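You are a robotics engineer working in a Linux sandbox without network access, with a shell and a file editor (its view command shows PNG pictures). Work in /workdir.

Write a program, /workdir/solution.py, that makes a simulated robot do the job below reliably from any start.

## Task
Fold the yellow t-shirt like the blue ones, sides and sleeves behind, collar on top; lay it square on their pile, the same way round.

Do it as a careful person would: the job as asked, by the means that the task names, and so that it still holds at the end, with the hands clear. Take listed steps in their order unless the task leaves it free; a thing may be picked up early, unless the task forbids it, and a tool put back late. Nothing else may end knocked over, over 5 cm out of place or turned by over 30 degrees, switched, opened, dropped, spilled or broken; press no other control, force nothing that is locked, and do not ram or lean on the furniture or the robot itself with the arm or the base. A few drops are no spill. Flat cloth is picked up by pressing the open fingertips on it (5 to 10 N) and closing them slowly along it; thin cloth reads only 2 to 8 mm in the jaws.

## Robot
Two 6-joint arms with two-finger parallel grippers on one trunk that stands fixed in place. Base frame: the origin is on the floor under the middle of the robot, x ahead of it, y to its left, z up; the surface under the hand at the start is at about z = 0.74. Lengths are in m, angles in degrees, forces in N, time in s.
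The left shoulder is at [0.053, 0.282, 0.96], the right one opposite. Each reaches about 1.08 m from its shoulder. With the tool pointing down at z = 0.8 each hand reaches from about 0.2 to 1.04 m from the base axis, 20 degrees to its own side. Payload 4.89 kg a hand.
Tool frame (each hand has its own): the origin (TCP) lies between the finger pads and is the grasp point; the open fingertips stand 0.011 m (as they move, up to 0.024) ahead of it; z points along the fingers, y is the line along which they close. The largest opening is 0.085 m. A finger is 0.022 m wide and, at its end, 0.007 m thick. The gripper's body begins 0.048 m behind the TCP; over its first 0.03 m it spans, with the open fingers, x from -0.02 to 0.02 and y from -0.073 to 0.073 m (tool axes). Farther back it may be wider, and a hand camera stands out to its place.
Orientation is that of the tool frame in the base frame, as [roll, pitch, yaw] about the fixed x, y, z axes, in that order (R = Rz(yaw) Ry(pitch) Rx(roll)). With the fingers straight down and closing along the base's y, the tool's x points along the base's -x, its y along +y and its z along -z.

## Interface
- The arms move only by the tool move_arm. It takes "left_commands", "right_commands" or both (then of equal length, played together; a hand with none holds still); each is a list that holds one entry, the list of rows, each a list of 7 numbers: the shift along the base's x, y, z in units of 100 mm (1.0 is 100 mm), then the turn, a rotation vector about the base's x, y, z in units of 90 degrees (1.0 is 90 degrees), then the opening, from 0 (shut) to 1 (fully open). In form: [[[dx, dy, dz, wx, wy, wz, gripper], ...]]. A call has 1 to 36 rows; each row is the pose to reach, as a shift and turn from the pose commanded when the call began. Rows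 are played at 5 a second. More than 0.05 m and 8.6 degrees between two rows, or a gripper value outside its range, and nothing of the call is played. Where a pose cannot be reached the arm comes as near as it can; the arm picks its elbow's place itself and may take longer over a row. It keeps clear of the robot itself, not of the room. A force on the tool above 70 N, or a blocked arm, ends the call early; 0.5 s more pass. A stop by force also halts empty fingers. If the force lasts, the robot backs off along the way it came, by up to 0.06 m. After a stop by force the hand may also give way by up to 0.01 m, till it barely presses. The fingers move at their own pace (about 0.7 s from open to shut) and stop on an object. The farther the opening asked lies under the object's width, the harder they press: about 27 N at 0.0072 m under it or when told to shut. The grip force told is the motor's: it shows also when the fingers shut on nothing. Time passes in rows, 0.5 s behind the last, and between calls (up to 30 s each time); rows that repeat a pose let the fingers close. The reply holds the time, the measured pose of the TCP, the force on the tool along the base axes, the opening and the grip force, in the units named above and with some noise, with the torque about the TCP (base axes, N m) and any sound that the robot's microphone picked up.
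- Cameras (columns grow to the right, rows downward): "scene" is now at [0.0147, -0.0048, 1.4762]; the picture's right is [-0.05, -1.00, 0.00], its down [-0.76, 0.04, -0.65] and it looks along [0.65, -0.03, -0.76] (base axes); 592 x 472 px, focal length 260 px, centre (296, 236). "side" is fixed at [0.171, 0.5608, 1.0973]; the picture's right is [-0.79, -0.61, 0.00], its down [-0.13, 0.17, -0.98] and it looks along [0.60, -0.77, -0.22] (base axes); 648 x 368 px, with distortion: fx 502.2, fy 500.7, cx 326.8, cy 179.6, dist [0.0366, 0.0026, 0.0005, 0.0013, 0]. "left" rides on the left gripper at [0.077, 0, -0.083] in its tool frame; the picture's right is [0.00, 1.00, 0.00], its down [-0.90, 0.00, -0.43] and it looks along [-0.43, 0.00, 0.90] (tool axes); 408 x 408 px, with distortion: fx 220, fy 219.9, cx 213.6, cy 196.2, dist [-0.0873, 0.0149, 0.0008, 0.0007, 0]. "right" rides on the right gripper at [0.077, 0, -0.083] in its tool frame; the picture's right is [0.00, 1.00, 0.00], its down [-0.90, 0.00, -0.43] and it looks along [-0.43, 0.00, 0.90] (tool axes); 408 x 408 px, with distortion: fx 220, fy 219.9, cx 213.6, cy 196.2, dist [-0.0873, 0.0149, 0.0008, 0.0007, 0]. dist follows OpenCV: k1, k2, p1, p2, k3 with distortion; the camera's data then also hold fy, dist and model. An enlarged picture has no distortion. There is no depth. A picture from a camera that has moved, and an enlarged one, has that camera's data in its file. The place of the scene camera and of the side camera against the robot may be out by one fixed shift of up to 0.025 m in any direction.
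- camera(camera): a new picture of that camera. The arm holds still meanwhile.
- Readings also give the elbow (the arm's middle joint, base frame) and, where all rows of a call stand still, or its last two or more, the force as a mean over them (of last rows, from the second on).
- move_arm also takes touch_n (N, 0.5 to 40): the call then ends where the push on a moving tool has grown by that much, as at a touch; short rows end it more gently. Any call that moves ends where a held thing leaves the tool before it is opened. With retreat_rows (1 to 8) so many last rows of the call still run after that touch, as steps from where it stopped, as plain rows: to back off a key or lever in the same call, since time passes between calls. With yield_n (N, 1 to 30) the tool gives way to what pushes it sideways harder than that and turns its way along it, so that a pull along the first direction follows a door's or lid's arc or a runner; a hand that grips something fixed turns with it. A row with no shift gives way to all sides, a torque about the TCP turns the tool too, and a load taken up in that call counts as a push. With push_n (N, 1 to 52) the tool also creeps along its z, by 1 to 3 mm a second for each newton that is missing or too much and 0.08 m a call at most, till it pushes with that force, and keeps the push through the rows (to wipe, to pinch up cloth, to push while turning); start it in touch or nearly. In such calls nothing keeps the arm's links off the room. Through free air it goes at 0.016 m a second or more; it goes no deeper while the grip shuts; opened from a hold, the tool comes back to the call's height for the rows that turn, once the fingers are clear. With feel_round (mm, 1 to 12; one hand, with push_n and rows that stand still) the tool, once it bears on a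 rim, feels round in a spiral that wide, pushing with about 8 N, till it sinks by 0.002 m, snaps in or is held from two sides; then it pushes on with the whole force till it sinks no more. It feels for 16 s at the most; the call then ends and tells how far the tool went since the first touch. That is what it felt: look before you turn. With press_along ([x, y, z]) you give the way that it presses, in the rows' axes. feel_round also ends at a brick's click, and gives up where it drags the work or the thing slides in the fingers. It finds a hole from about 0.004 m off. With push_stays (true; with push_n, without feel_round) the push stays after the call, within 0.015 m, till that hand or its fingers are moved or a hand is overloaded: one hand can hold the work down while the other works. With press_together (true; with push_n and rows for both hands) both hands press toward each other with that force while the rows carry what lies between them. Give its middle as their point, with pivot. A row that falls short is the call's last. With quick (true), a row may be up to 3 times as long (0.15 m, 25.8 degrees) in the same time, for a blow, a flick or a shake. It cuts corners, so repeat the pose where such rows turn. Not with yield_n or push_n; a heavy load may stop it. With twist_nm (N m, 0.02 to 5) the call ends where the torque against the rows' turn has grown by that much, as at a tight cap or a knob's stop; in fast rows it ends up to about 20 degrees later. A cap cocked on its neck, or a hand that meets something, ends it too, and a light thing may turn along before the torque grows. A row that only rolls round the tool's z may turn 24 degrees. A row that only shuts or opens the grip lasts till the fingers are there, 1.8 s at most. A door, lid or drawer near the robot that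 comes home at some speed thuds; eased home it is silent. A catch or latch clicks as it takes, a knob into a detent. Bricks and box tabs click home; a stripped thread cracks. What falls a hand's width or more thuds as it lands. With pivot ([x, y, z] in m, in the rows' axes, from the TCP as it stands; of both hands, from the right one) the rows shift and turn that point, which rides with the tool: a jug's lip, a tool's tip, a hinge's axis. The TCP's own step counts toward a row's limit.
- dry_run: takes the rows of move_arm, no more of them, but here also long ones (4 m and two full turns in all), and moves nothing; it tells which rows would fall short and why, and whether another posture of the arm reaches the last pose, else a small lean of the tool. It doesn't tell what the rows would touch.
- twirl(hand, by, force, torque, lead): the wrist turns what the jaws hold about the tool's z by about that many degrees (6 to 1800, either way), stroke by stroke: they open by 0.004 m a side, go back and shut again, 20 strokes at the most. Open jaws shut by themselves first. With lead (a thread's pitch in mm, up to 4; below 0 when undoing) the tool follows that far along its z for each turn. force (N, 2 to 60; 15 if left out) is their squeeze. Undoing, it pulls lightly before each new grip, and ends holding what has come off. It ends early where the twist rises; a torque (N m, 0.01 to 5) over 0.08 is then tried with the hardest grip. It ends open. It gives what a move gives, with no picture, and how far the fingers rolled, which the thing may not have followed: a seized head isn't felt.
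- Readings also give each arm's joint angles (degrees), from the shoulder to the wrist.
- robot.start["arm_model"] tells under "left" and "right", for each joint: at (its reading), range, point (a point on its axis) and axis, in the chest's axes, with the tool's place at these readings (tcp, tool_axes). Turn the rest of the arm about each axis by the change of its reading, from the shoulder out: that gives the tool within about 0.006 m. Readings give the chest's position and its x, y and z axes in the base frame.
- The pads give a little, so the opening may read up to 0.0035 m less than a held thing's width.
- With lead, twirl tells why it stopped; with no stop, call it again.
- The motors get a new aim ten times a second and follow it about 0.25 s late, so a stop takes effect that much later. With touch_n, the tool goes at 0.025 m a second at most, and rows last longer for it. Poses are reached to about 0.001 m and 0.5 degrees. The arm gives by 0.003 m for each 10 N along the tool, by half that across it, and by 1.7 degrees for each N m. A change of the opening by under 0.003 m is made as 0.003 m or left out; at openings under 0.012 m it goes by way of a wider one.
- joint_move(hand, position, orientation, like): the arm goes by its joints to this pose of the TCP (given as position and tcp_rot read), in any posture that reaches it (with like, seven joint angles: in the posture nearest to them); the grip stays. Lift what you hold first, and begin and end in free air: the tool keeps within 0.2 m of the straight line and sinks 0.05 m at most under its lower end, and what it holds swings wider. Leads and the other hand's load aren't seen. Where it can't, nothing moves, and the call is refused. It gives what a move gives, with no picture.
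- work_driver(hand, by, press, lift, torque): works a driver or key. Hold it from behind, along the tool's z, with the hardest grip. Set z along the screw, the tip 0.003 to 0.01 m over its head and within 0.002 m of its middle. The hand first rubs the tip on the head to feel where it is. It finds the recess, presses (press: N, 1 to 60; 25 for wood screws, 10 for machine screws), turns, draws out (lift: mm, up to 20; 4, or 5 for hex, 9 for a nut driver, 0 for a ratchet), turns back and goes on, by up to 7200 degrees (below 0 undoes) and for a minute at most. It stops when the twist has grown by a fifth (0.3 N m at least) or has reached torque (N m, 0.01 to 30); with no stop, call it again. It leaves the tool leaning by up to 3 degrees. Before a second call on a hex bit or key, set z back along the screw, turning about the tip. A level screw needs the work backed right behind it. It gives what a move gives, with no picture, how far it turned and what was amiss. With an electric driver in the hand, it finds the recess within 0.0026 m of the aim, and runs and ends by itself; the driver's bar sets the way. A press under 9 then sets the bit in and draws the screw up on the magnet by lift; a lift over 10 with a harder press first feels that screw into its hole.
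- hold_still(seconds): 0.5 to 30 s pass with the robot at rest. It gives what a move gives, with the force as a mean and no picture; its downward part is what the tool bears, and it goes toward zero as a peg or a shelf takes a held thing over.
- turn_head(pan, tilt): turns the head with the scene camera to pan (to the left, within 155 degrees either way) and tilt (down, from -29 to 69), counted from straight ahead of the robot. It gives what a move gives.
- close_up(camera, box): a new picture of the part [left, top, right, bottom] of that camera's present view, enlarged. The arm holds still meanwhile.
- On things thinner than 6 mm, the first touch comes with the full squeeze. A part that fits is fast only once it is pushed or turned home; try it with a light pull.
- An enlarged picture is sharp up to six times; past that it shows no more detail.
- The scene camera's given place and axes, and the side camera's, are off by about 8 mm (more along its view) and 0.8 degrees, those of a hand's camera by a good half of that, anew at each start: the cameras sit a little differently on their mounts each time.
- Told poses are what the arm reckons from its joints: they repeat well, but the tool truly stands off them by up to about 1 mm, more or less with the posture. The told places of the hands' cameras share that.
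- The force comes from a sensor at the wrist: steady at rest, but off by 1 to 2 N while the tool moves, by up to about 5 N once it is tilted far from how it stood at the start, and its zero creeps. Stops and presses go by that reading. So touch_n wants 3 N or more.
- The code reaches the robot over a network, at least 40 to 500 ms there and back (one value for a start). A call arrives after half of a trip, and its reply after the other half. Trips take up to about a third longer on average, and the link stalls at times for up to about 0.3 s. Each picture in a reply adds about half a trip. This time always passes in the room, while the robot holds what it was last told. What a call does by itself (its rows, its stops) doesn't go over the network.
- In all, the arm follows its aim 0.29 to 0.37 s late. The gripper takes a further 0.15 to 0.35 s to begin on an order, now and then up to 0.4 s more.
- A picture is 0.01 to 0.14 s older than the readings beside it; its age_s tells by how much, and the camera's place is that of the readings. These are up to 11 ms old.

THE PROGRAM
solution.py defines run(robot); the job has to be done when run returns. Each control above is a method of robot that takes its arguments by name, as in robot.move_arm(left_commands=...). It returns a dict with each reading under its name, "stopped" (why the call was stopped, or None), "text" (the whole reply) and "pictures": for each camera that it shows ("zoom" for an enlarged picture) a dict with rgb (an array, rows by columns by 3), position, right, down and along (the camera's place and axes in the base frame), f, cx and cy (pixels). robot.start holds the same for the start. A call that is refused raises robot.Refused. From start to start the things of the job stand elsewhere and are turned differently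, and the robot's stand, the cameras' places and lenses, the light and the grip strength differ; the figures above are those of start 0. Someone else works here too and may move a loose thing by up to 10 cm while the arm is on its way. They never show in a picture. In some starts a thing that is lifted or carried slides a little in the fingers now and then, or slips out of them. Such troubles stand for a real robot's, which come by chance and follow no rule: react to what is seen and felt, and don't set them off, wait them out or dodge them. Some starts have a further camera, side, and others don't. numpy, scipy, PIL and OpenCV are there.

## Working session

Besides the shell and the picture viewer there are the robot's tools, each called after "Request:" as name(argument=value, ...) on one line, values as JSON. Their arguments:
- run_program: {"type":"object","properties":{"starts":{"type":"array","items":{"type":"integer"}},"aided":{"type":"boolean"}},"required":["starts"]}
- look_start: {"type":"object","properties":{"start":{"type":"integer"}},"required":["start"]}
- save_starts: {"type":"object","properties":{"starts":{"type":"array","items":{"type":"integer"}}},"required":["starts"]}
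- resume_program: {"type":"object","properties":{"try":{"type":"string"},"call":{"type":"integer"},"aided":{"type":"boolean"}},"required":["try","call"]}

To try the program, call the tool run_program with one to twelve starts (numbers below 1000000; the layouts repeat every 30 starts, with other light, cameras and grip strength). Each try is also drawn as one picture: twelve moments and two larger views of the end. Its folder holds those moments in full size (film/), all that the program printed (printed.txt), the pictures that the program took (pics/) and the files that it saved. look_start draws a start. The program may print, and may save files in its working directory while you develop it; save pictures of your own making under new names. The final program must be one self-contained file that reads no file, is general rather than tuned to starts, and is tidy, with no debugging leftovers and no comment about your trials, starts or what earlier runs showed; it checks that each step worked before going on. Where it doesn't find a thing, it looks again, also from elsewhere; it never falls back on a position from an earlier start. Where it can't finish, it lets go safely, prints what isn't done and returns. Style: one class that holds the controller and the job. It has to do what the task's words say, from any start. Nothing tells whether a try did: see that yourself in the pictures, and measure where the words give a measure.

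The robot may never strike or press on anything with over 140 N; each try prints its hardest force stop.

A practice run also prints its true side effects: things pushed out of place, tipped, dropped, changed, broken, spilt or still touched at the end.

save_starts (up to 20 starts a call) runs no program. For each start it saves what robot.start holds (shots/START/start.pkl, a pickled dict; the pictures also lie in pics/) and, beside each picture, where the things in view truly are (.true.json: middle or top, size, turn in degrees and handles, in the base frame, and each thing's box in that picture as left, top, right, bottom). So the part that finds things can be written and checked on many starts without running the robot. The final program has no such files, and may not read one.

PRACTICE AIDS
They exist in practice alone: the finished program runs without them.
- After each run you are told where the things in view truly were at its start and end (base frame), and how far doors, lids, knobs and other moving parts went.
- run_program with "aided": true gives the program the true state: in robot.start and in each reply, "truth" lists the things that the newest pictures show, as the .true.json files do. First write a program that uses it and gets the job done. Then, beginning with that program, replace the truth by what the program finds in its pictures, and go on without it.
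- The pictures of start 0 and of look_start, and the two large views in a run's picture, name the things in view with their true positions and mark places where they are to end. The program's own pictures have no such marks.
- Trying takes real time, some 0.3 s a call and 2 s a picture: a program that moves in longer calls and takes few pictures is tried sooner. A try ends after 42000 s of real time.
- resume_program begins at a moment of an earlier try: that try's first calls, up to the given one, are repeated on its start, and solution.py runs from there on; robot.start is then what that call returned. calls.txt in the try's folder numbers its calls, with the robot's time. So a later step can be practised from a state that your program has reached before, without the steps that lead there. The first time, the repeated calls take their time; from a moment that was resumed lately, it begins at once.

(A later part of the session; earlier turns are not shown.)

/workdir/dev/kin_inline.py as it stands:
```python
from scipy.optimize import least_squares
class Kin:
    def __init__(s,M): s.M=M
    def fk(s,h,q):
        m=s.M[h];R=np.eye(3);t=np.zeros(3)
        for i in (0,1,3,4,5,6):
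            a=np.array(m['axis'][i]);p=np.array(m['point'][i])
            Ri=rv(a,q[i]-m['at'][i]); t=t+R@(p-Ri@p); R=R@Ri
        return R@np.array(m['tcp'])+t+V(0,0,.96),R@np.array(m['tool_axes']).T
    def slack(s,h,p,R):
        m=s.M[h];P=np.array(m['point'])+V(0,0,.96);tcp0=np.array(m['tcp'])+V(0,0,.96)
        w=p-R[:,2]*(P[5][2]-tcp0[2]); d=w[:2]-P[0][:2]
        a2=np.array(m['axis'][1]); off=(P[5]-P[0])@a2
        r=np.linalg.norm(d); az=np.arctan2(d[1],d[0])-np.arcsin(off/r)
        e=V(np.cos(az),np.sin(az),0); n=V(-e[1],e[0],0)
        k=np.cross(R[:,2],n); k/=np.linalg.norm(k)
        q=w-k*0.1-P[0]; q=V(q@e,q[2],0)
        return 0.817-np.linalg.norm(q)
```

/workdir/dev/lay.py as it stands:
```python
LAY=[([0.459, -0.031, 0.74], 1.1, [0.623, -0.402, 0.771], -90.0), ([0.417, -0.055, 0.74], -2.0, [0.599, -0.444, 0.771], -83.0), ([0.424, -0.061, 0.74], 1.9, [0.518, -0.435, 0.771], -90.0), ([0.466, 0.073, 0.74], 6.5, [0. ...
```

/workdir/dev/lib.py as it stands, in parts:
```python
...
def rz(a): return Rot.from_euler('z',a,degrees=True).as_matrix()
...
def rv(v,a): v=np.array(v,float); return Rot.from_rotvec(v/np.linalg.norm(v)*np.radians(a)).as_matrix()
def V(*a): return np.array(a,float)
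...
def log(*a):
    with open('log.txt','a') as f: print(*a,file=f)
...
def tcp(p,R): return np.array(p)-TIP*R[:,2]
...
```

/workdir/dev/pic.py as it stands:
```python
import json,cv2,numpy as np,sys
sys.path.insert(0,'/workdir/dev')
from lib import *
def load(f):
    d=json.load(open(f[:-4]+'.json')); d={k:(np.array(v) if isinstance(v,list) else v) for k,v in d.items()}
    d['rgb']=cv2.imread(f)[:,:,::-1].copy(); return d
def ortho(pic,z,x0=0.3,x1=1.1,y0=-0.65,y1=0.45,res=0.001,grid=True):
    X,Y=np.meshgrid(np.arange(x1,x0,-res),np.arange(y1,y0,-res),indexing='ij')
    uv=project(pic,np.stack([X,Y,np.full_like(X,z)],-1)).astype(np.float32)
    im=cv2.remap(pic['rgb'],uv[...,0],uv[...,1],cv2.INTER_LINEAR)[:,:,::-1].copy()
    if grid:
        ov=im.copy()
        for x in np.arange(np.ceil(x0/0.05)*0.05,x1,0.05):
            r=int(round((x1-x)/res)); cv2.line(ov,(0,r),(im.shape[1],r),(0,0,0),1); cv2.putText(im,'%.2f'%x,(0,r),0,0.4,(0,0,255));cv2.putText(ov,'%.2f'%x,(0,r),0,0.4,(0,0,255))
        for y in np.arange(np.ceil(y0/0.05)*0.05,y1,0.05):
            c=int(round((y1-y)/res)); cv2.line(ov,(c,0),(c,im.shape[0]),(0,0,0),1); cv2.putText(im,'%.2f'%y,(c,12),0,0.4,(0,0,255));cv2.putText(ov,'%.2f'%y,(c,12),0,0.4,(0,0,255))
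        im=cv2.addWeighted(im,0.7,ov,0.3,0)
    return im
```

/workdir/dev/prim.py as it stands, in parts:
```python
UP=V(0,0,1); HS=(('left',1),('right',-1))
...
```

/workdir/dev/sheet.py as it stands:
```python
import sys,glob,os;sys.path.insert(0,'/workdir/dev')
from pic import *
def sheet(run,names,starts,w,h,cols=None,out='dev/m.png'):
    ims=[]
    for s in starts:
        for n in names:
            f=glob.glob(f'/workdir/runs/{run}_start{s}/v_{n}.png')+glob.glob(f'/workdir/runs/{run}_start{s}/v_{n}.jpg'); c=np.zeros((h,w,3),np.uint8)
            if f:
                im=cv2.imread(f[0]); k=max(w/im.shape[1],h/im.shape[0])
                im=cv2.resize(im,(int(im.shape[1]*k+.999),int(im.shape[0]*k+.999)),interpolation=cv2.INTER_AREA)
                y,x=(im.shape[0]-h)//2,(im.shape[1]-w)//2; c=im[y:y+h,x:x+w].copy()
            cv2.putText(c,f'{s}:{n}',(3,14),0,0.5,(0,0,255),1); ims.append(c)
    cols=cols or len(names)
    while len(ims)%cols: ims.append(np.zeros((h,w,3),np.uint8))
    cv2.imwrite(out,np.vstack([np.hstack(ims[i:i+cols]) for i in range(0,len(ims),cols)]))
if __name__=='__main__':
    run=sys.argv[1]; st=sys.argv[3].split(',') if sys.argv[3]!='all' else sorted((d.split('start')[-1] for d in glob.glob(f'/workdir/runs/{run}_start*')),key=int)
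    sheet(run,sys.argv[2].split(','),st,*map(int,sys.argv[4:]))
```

View /workdir/dev/all.png

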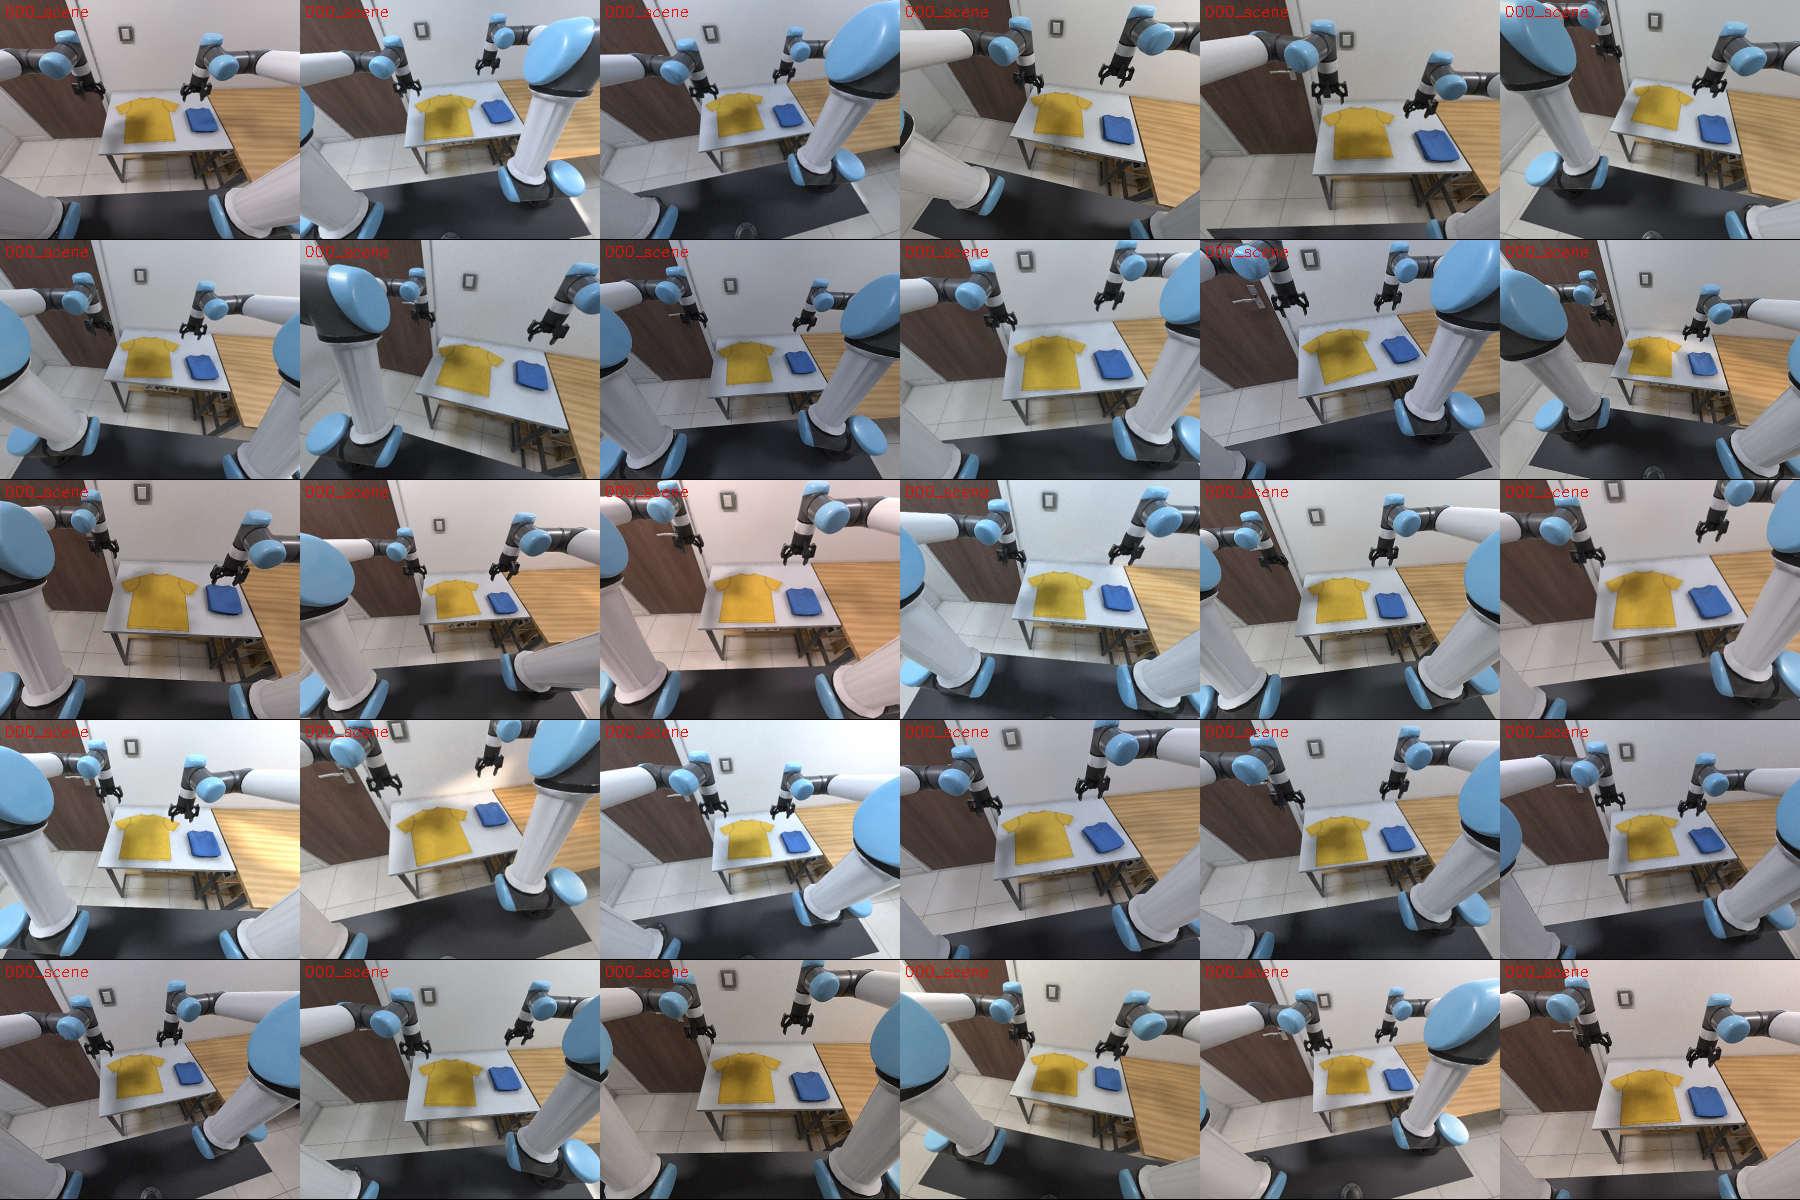

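View /workdir/dev/m.png

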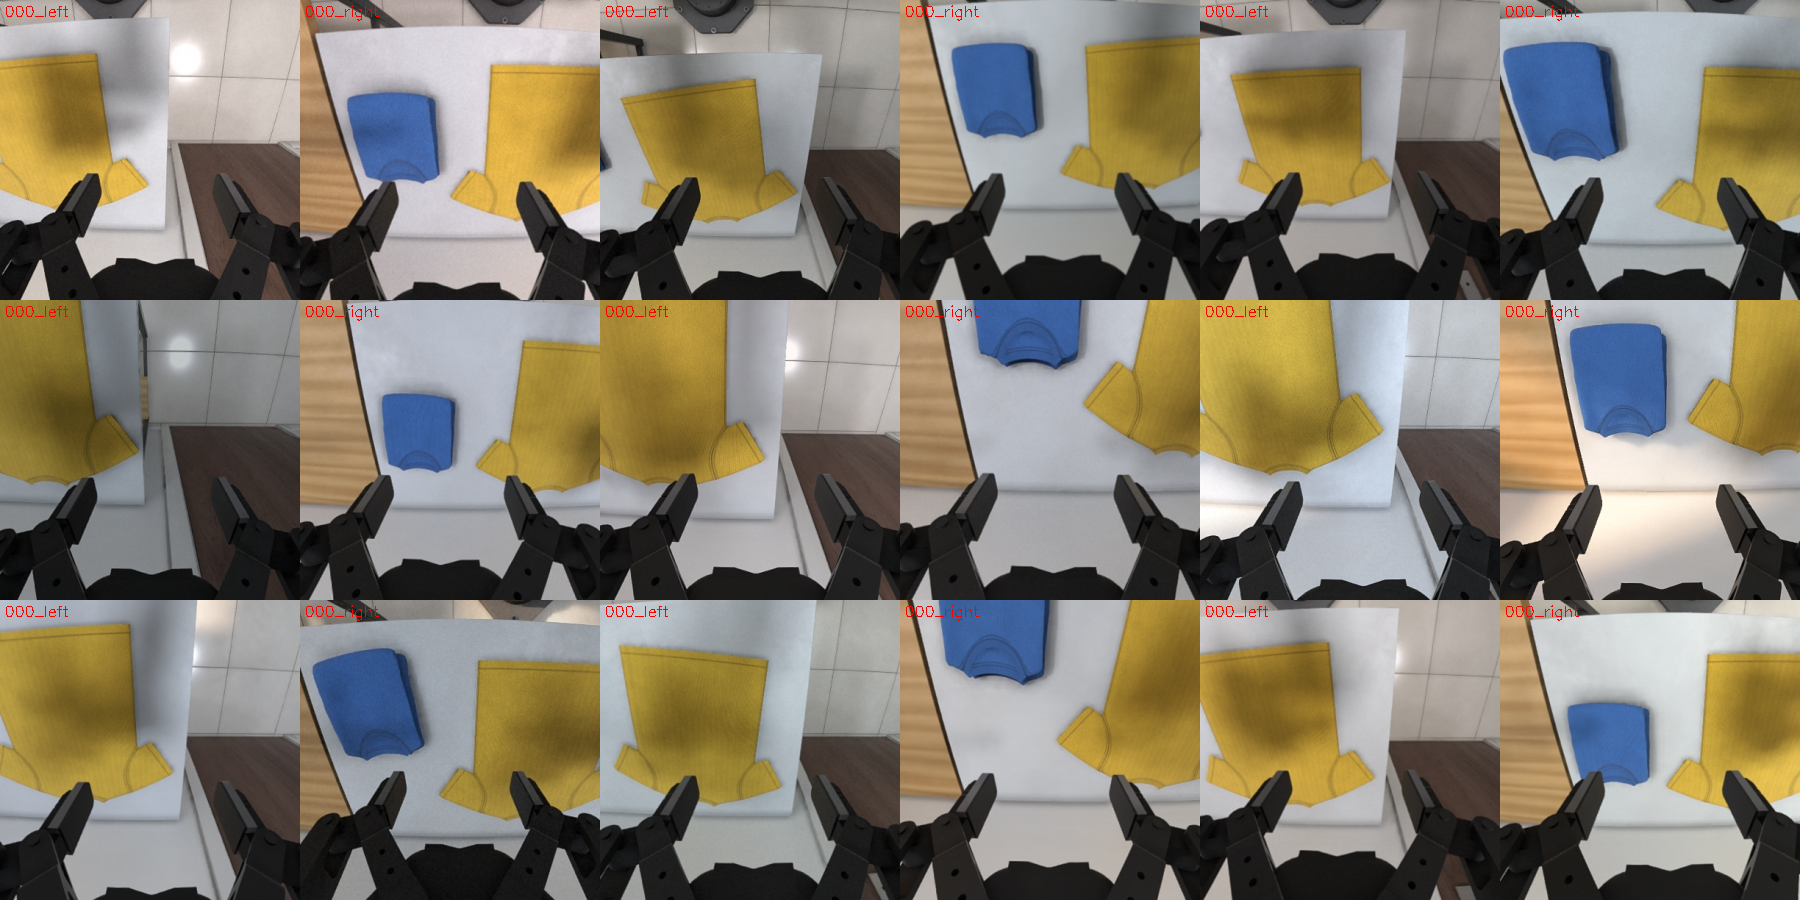

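```bash
cd /workdir; python3 dev/sheet.py 010 1_scene,2_scene,3_scene,5_scene,8_scene,A_right 3,11,14,29,0 320 270
```

```text
(no output)
```

View /workdir/dev/m.png

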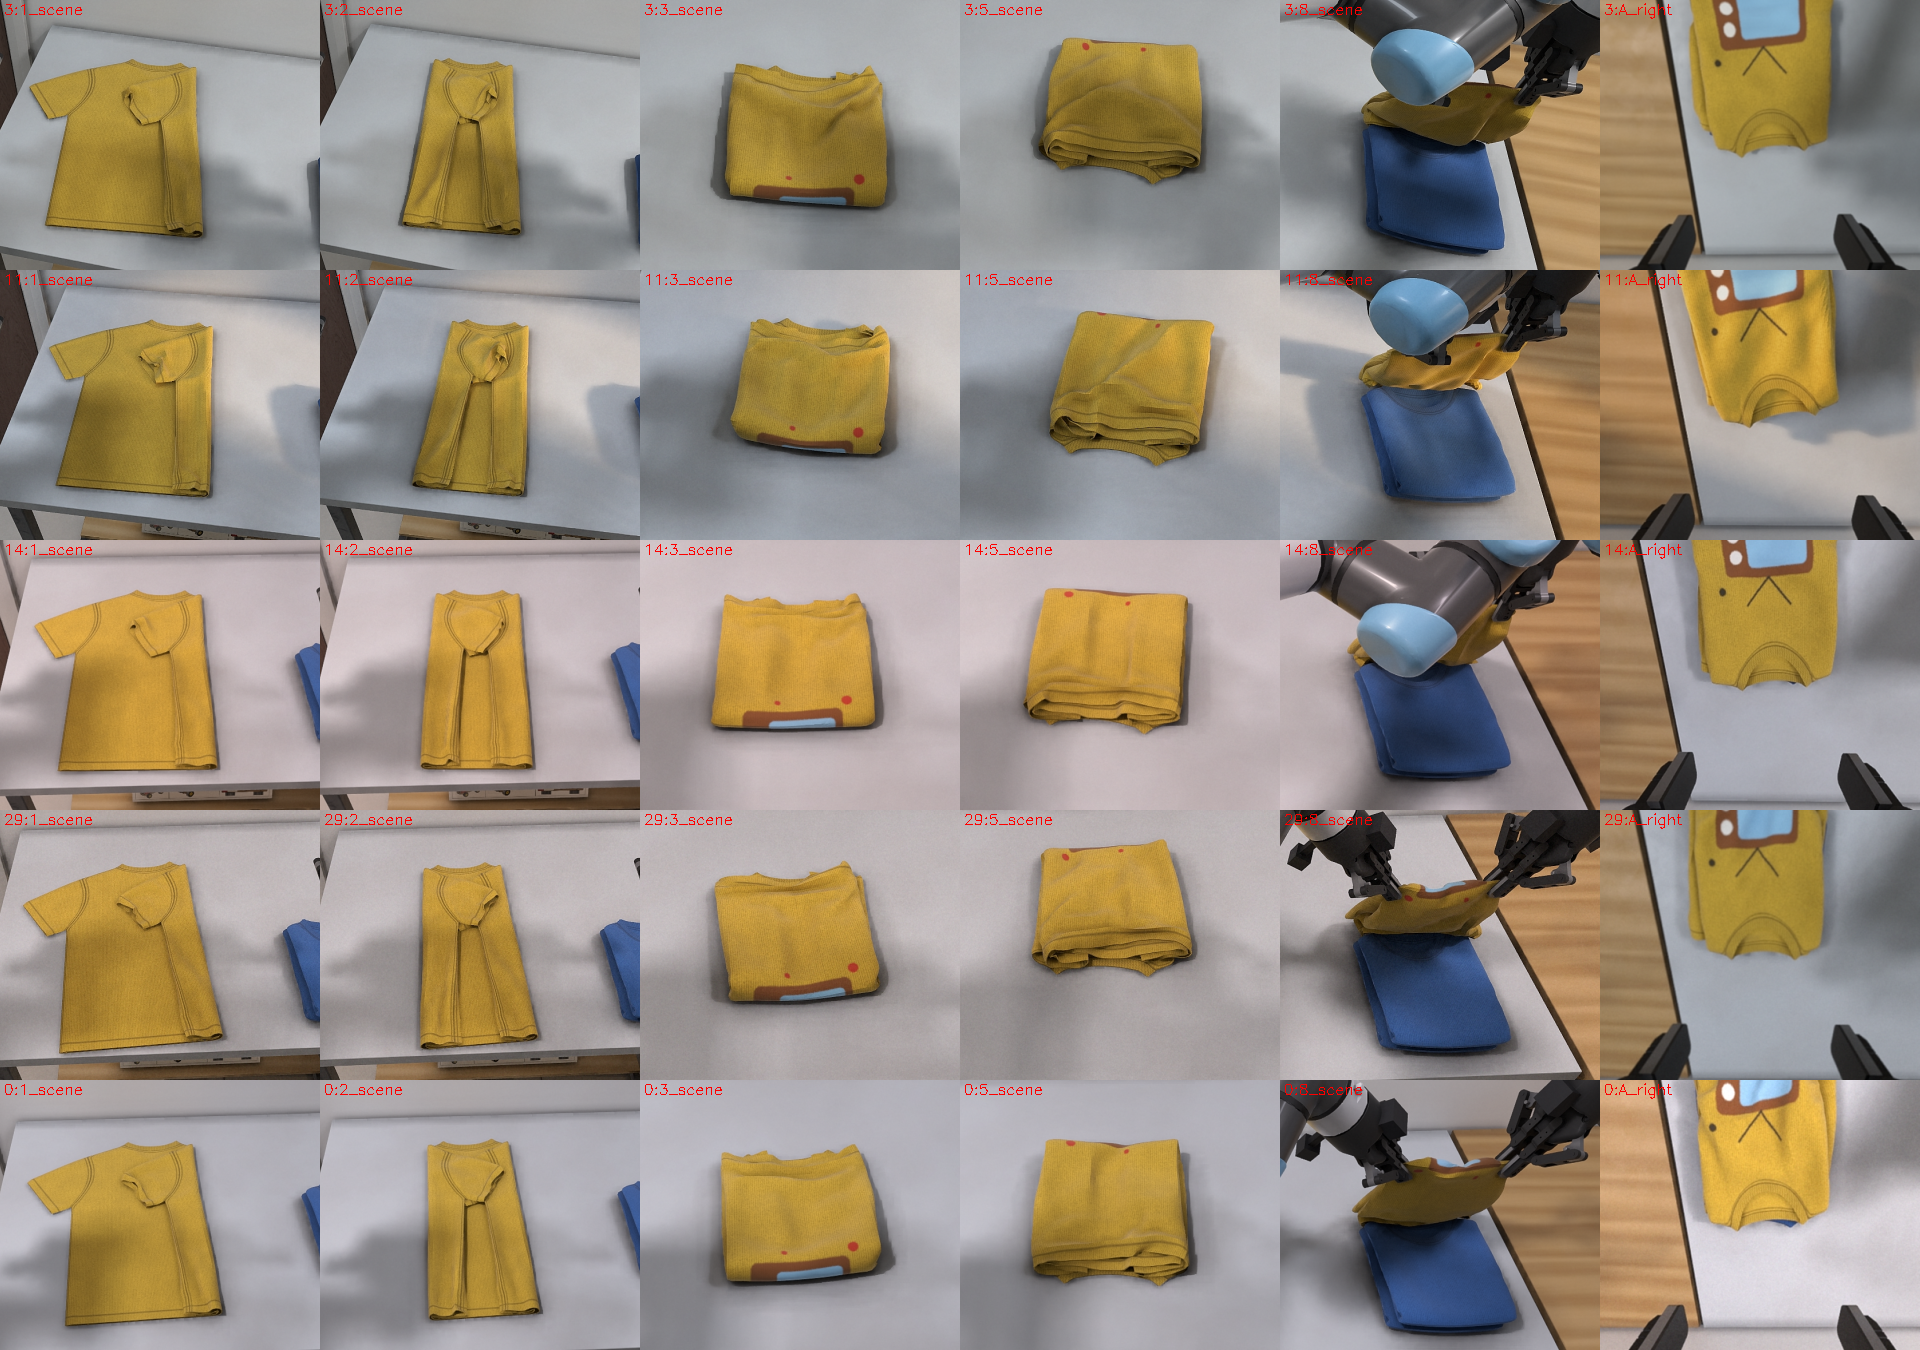

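```bash
cd /workdir; cat dev/kin.py | head -70; cat > /tmp/t.py <<'E'
import pickle,sys
exec(open('dev/lib.py').read()); exec(open('dev/kin_inline.py').read()); exec(open('dev/prim.py').read()); exec(open('dev/lay.py').read())
for s,(o,yaw,pc,py) in enumerate(LAY):
    K=Kin(pickle.load(open(f'shots/{s}/start.pkl','rb'))['arm_model'])
    pu=rz(py+90)[:,0]; v=np.cross(UP,pu); out=[]
    for over,off,roll in((0.02,0.07,0),(0,0.07,0),(0,0.06,0),(0,0.07,15),(0.02,0.07,25)):
        T=V(*pc)+pu*(0.1145+over)+v*off; T[2]=0.782+0.18
        R0=np.column_stack([v,np.cross(-UP,v),-UP])
        sl=[K.slack('left',tcp(T,R),R) for g in range(0,91,5) for R in [rv(v,-g)@rv(pu,-roll)@R0]]
        ok=[5*i for i,x in enumerate(sl) if x>0.008]
        out.append('%3s %6.3f'%(ok[0] if ok else '-',max(sl)))
    print(s,pc[:2],py+90,' | '.join(out))
E
python3 /tmp/t.py; python3 -c "
import pickle
print(pickle.load(open('shots/0/start.pkl','rb'))['arm_model'])"
```

```text
import pickle,numpy as np,sys
sys.path.insert(0,'/workdir/dev')
from lib import *
from scipy.optimize import least_squares
M=pickle.load(open('/workdir/shots/0/start.pkl','rb'))['arm_model']
def fk(h,q):
    m=M[h];R=np.eye(3);t=np.zeros(3);pts=[]
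    for i in range(7):
        a=np.array(m['axis'][i]);p=np.array(m['point'][i])
        pts.append(R@p+t+V(0,0,.96))
        if not a.any(): continue
        Ri=rv(a,q[i]-m['at'][i]); t=t+R@(p-Ri@p); R=R@Ri
    return R@np.array(m['tcp'])+t+V(0,0,.96),R@np.array(m['tool_axes']).T,np.array(pts)
def ik(h,p,R,q0=None):
    m=M[h];q0=np.array(m['at'] if q0 is None else q0,float);idx=[0,1,3,4,5,6];rg=np.array(m['range'])[idx]
    def f(x):
        q=q0.copy();q[idx]=x;pp,RR,_=fk(h,q);return np.r_[(pp-p)*1000,Rot.from_matrix(RR@R.T).as_rotvec()*500]
    s=least_squares(f,np.clip(q0[idx],rg[:,0]+.01,rg[:,1]-.01),bounds=(rg[:,0],rg[:,1]),xtol=1e-4,ftol=1e-4);q=q0.copy();q[idx]=s.x
    return q,np.linalg.norm(s.fun)
0 [0.623, -0.402] 0.0   -  0.006 |  50  0.017 |  60  0.009 |  30  0.059 |  25  0.069
1 [0.599, -0.444] 7.0   - -0.016 |   - -0.008 |   - -0.018 |  35  0.038 |  20  0.055
2 [0.518, -0.435] 0.0  40  0.032 |  35  0.042 |  40  0.033 |  15  0.087 |   5  0.102
3 [0.591, -0.302] 0.0  20  0.106 |  15  0.118 |  15  0.110 |   0  0.160 |   0  0.168
4 [0.553, -0.51] 0.0   - -0.050 |   - -0.041 |   - -0.050 |   -  0.003 |  45  0.018
5 [0.539, -0.294] 6.0   5  0.143 |   0  0.152 |   0  0.143 |   0  0.198 |   0  0.213
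6 [0.612, -0.283] 10.0  15  0.109 |  10  0.118 |  10  0.109 |   0  0.163 |   0  0.179
7 [0.705, -0.352] -4.0   - -0.004 |  60  0.010 |   -  0.003 |  40  0.047 |  35  0.047
8 [0.579, -0.456] 2.0   - -0.016 |   - -0.007 |   - -0.015 |  35  0.038 |  25  0.053
9 [0.507, -0.428] -1.0  35  0.044 |  30  0.053 |  35  0.044 |  10  0.098 |   5  0.113
10 [0.547, -0.491] 7.0   - -0.032 |   - -0.025 |   - -0.034 |  40  0.022 |  25  0.043
11 [0.595, -0.292] 8.0  15  0.112 |  10  0.121 |  10  0.112 |   0  0.166 |   0  0.181
12 [0.628, -0.397] -5.0   -  0.007 |  50  0.020 |  55  0.012 |  30  0.059 |  30  0.064
13 [0.585, -0.471] 2.0   - -0.032 |   - -0.023 |   - -0.032 |  45  0.022 |  35  0.036
14 [0.563, -0.36] 1.0  25  0.074 |  20  0.085 |  25  0.076 |   5  0.129 |   0  0.141
15 [0.611, -0.4] -2.0  55  0.014 |  45  0.026 |  50  0.018 |  25  0.068 |  20  0.076
16 [0.545, -0.353] -4.0  25  0.090 |  20  0.102 |  20  0.094 |   5  0.144 |   0  0.152
17 [0.5, -0.422] 6.0  30  0.051 |  30  0.058 |  30  0.049 |   0  0.105 |   0  0.126
18 [0.582, -0.336] 2.0  25  0.084 |  20  0.095 |  20  0.086 |   0  0.138 |   0  0.149
19 [0.646, -0.466] 0.0   - -0.060 |   - -0.049 |   - -0.058 |   - -0.007 |   -  0.004
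20 [0.541, -0.473] -1.0   - -0.012 |   - -0.002 |   - -0.011 |  35  0.042 |  25  0.056
21 [0.562, -0.422] 13.0  50  0.020 |  45  0.025 |  50  0.016 |  10  0.074 |   0  0.097
22 [0.543, -0.438] 2.0  50  0.018 |  45  0.027 |  50  0.018 |  20  0.072 |  10  0.087
23 [0.56, -0.492] 7.0   - -0.039 |   - -0.032 |   - -0.041 |  45  0.015 |  30  0.035
24 [0.543, -0.452] -5.0   -  0.006 |  50  0.017 |  60  0.008 |  30  0.059 |  25  0.069
25 [0.604, -0.447] -1.0   - -0.021 |   - -0.010 |   - -0.019 |  40  0.032 |  35  0.043
26 [0.543, -0.388] 3.0  30  0.061 |  25  0.070 |  30  0.061 |   5  0.115 |   0  0.131
27 [0.674, -0.304] -2.0  35  0.053 |  30  0.067 |  35  0.059 |  20  0.105 |  15  0.107
28 [0.497, -0.484] -6.0   - -0.002 |  60  0.009 |   -  0.000 |  30  0.052 |  25  0.064
29 [0.535, -0.366] 0.0  25  0.084 |  20  0.094 |  20  0.086 |   0  0.139 |   0  0.151
{'left': {'at': [2.72, 5.2, 0.0, 102.08, 107.31, 89.99, 2.72], 'range': [[-170.0, 170.0], [-95.0, 112.0], [0.0, 0.0], [2.0, 164.0], [-66.0, 273.0], [-170.0, 170.0], [-175.0, 175.0]], 'point': [[0.06, 0.42, 0.0], [0.0535, 0.2822, 0.0], [0.0535, 0.2822, 0.0], [0.0982, 0.4112, 0.4233], [0.472, 0.3934, 0.3068], [0.466, 0.2666, 0.3068], [0.566, 0.2618, 0.2069]], 'axis': [[0.0, 0.0, -1.0], [0.0474, 0.9989, 0.0], [0.0, 0.0, 0.0], [0.0474, 0.9989, 0.0], [-0.0474, -0.9989, 0.0], [0.9989, -0.0474, 0.0006], [-0.0005, 0.0002, 1.0]], 'slides': [False, False, False, False, False, False, False], 'tcp': [0.566, 0.2618, 0.0648], 'tool_axes': [[-1.0, 0.0, -0.0005], [0.0, 1.0, -0.0002], [0.0005, -0.0002, -1.0]]}, 'right': {'at': [2.67, 3.29, 0.0, 105.71, 109.03, 90.01, 2.68], 'range': [[-170.0, 170.0], [-95.0, 112.0], [0.0, 0.0], [2.0, 164.0], [-66.0, 273.0], [-170.0, 170.0], [-175.0, 175.0]], 'point': [[0.06, -0.42, 0.0], [0.0536, -0.2822,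 0.0], [0.0536, -0.2822, 0.0], [0.084, -0.4119, 0.4243], [0.4543, -0.3946, 0.2967], [0.4483, -0.2677, 0.2967], [0.5483, -0.2631, 0.1968]], 'axis': [[0.0, 0.0, 1.0], [-0.0466, 0.9989, 0.0], [0.0, 0.0, 0.0], [-0.0466, 0.9989, 0.0], [0.0466, -0.9989, 0.0], [-0.9989, -0.0466, -0.0007], [0.0007, -0.0001, -1.0]], 'slides': [False, False, False, False, False, False, False], 'tcp': [0.5484, -0.2631, 0.0548], 'tool_axes': [[-1.0, 0.0001, -0.0007], [0.0001, 1.0, -0.0001], [0.0007, -0.0001, -1.0]]}}
```

```bash
cd /workdir; cat runs/010_start3/v_2_scene.json; echo; cat runs/010_start3/pics/000_scene.json; echo; cat > /tmp/t.py <<'E'
import sys,pickle,json;sys.path.insert(0,'dev')
from pic import *
ims=[];
for s in range(30):
    st=pickle.load(open(f'shots/{s}/start.pkl','rb')); T=json.load(open(f'shots/{s}/pics/000_scene.true.json'))['things']
    row=[]
    for cam in('scene','right'):
        p=st['pictures'][cam]; L=np.log(cv2.GaussianBlur(p['rgb'],(3,3),0).astype(float)+10)
        gb=L[...,1]-L[...,2]; rg=L[...,0]-L[...,1]
        yel=gb>0.9; blu=(gb<-0.35)&(rg<-0.2)
        grey=(np.abs(gb)<0.25)&(np.abs(rg)<0.25)&(L[...,1]>np.log(90))
        f=lambda m:'%5.2f %5.2f'%(np.median(gb[m]),np.median(rg[m])) if m.any() else '-'
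        row+=[cam,'Y',f(yel),'B',f(blu),'W',f(grey)]
        if cam=='scene':
            cap=(rg<-0.2)&(gb>-0.35); wood=(gb>0.3)&(gb<0.9)&(L[...,0]>np.log(130)); row+=['cap',f(cap),'wood',f(wood),p['rgb'].shape[:2],round(p['f']),'dist' in p]
            ims.append(cv2.resize(cv2.applyColorMap(np.clip(128+gb*100,0,255).astype(np.uint8),cv2.COLORMAP_JET),(300,240)))
    print(s,*row)
cv2.imwrite('dev/m.png',np.vstack([np.hstack(ims[i:i+6]) for i in range(0,30,6)]))
E
python3 /tmp/t.py
```

```text
{"position": [0.0096, 0.0216, 1.4728], "right": [0.2216, -0.9751, 0.0], "down": [-0.7605, -0.1728, -0.6259], "along": [0.6103, 0.1387, -0.7799], "f": 897.7, "cx": 204.4, "cy": 294.1, "age_s": 0.044}
{"position": [0.0096, 0.0217, 1.4728], "right": [0.2215, -0.9752, 0.0], "down": [-0.7605, -0.1728, -0.6259], "along": [0.6103, 0.1387, -0.7799], "f": 254.7, "cx": 296.0, "cy": 236.0, "age_s": 0.025}
0 scene Y  0.91  0.24 B -0.45 -0.35 W -0.02  0.03 cap -0.19 -0.28 wood  0.33  0.22 (472, 592) 260 False right Y  0.91  0.23 B -0.46 -0.37 W -0.03  0.03
1 scene Y - B -0.48 -0.42 W -0.05 -0.03 cap -0.21 -0.34 wood  0.76  0.14 (472, 592) 252 False right Y - B -0.51 -0.51 W -0.07 -0.08
2 scene Y - B -0.50 -0.42 W -0.06 -0.03 cap -0.23 -0.34 wood  0.74  0.15 (472, 592) 229 False right Y  0.91  0.22 B -0.49 -0.42 W -0.05  0.00
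3 scene Y  0.91  0.20 B -0.42 -0.38 W  0.01  0.01 cap -0.16 -0.30 wood  0.36  0.20 (472, 592) 255 False right Y  0.91  0.18 B -0.45 -0.44 W -0.02 -0.03
4 scene Y  0.91  0.20 B -0.42 -0.37 W  0.01  0.01 cap -0.17 -0.30 wood  0.36  0.19 (472, 592) 300 False right Y  0.91  0.17 B -0.45 -0.44 W -0.03 -0.05
5 scene Y - B -0.44 -0.41 W -0.01 -0.01 cap -0.18 -0.32 wood  0.34  0.17 (472, 592) 250 False right Y  0.90  0.15 B -0.46 -0.46 W -0.03 -0.04
6 scene Y - B -0.46 -0.41 W -0.03 -0.01 cap -0.20 -0.33 wood  0.72  0.16 (472, 592) 251 False right Y - B -0.49 -0.43 W -0.07 -0.01
7 scene Y - B -0.46 -0.41 W -0.03 -0.03 cap -0.20 -0.33 wood  0.74  0.15 (472, 592) 273 False right Y - B -0.48 -0.43 W -0.05 -0.03
8 scene Y - B -0.49 -0.41 W -0.06 -0.02 cap -0.23 -0.34 wood  0.76  0.16 (472, 592) 228 False right Y - B -0.55 -0.49 W -0.09 -0.06
9 scene Y - B -0.46 -0.43 W -0.03 -0.03 cap -0.21 -0.35 wood  0.79  0.14 (472, 592) 276 False right Y  0.91  0.19 B -0.47 -0.42 W -0.04 -0.01
10 scene Y - B -0.49 -0.41 W -0.06 -0.02 cap -0.24 -0.34 wood  0.76  0.15 (472, 592) 275 False right Y - B -0.53 -0.46 W -0.09 -0.04
11 scene Y - B -0.39 -0.35 W -0.02 -0.01 cap -0.19 -0.32 wood  0.38  0.21 (472, 592) 229 False right Y  0.92  0.22 B -0.40 -0.37 W -0.01  0.01
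12 scene Y  0.91  0.23 B -0.43 -0.33 W  0.01  0.05 cap -0.17 -0.26 wood  0.36  0.23 (472, 592) 306 False right Y  0.91  0.25 B -0.44 -0.35 W -0.01  0.05
13 scene Y - B -0.42 -0.33 W  0.00  0.05 cap -0.17 -0.26 wood  0.34  0.24 (472, 592) 229 False right Y  0.91  0.21 B -0.42 -0.39 W  0.03  0.04
14 scene Y  0.91  0.27 B -0.42 -0.30 W  0.01  0.09 cap -0.17 -0.22 wood  0.35  0.27 (472, 592) 275 False right Y  0.90  0.20 B -0.48 -0.41 W -0.04  0.00
15 scene Y - B -0.47 -0.44 W -0.05 -0.06 cap -0.21 -0.36 wood  0.71  0.12 (472, 592) 260 False right Y - B -0.50 -0.54 W -0.05 -0.11
16 scene Y  0.92  0.17 B -0.45 -0.41 W -0.01 -0.01 cap -0.19 -0.33 wood  0.35  0.17 (472, 592) 258 False right Y  0.90  0.17 B -0.47 -0.45 W -0.03 -0.03
17 scene Y - B -0.44 -0.37 W -0.01  0.03 cap -0.18 -0.28 wood  0.79  0.21 (472, 592) 295 False right Y - B -0.50 -0.48 W -0.07 -0.06
18 scene Y - B -0.45 -0.41 W -0.02 -0.03 cap -0.20 -0.33 wood  0.35  0.14 (472, 592) 264 False right Y - B -0.48 -0.46 W -0.06 -0.06
19 scene Y  0.90  0.18 B -0.41 -0.35 W  0.00  0.01 cap -0.17 -0.31 wood  0.64  0.19 (472, 592) 273 False right Y  0.91  0.19 B -0.45 -0.43 W  0.02  0.03
20 scene Y - B -0.46 -0.43 W -0.04 -0.04 cap -0.22 -0.37 wood  0.75  0.13 (472, 592) 224 False right Y - B -0.49 -0.47 W -0.06 -0.05
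21 scene Y - B -0.48 -0.40 W -0.04 -0.01 cap -0.21 -0.31 wood  0.75  0.16 (472, 592) 294 False right Y - B -0.50 -0.43 W -0.06 -0.02
22 scene Y  0.91  0.18 B -0.46 -0.41 W -0.03 -0.02 cap -0.21 -0.34 wood  0.75  0.16 (472, 592) 252 False right Y - B -0.47 -0.48 W -0.04 -0.06
23 scene Y - B -0.48 -0.38 W -0.04  0.01 cap -0.22 -0.31 wood  0.74  0.18 (472, 592) 264 False right Y  0.91  0.17 B -0.47 -0.43 W -0.04 -0.03
24 scene Y  0.90  0.19 B -0.46 -0.37 W -0.03  0.01 cap -0.21 -0.32 wood  0.35  0.20 (472, 592) 232 False right Y - B -0.50 -0.44 W -0.06 -0.04
25 scene Y  0.91  0.17 B -0.44 -0.40 W -0.01 -0.01 cap -0.19 -0.32 wood  0.77  0.17 (472, 592) 258 False right Y  0.91  0.23 B -0.49 -0.42 W -0.05  0.01
26 scene Y  0.92  0.23 B -0.40 -0.35 W  0.03  0.04 cap -0.15 -0.29 wood  0.39  0.23 (472, 592) 278 False right Y  0.92  0.19 B -0.42 -0.42 W  0.01 -0.01
27 scene Y  0.92  0.22 B -0.40 -0.36 W  0.03  0.02 cap -0.15 -0.29 wood  0.36  0.21 (472, 592) 235 False right Y  0.92  0.20 B -0.42 -0.42 W  0.00 -0.02
28 scene Y  0.90  0.22 B -0.42 -0.37 W  0.01  0.03 cap -0.17 -0.29 wood  0.37  0.21 (472, 592) 223 False right Y  0.91  0.22 B -0.44 -0.41 W -0.01  0.00
29 scene Y  0.91  0.25 B -0.42 -0.33 W  0.02  0.06 cap -0.16 -0.25 wood  0.36  0.25 (472, 592) 293 False right Y  0.91  0.18 B -0.47 -0.44 W -0.04 -0.03
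```

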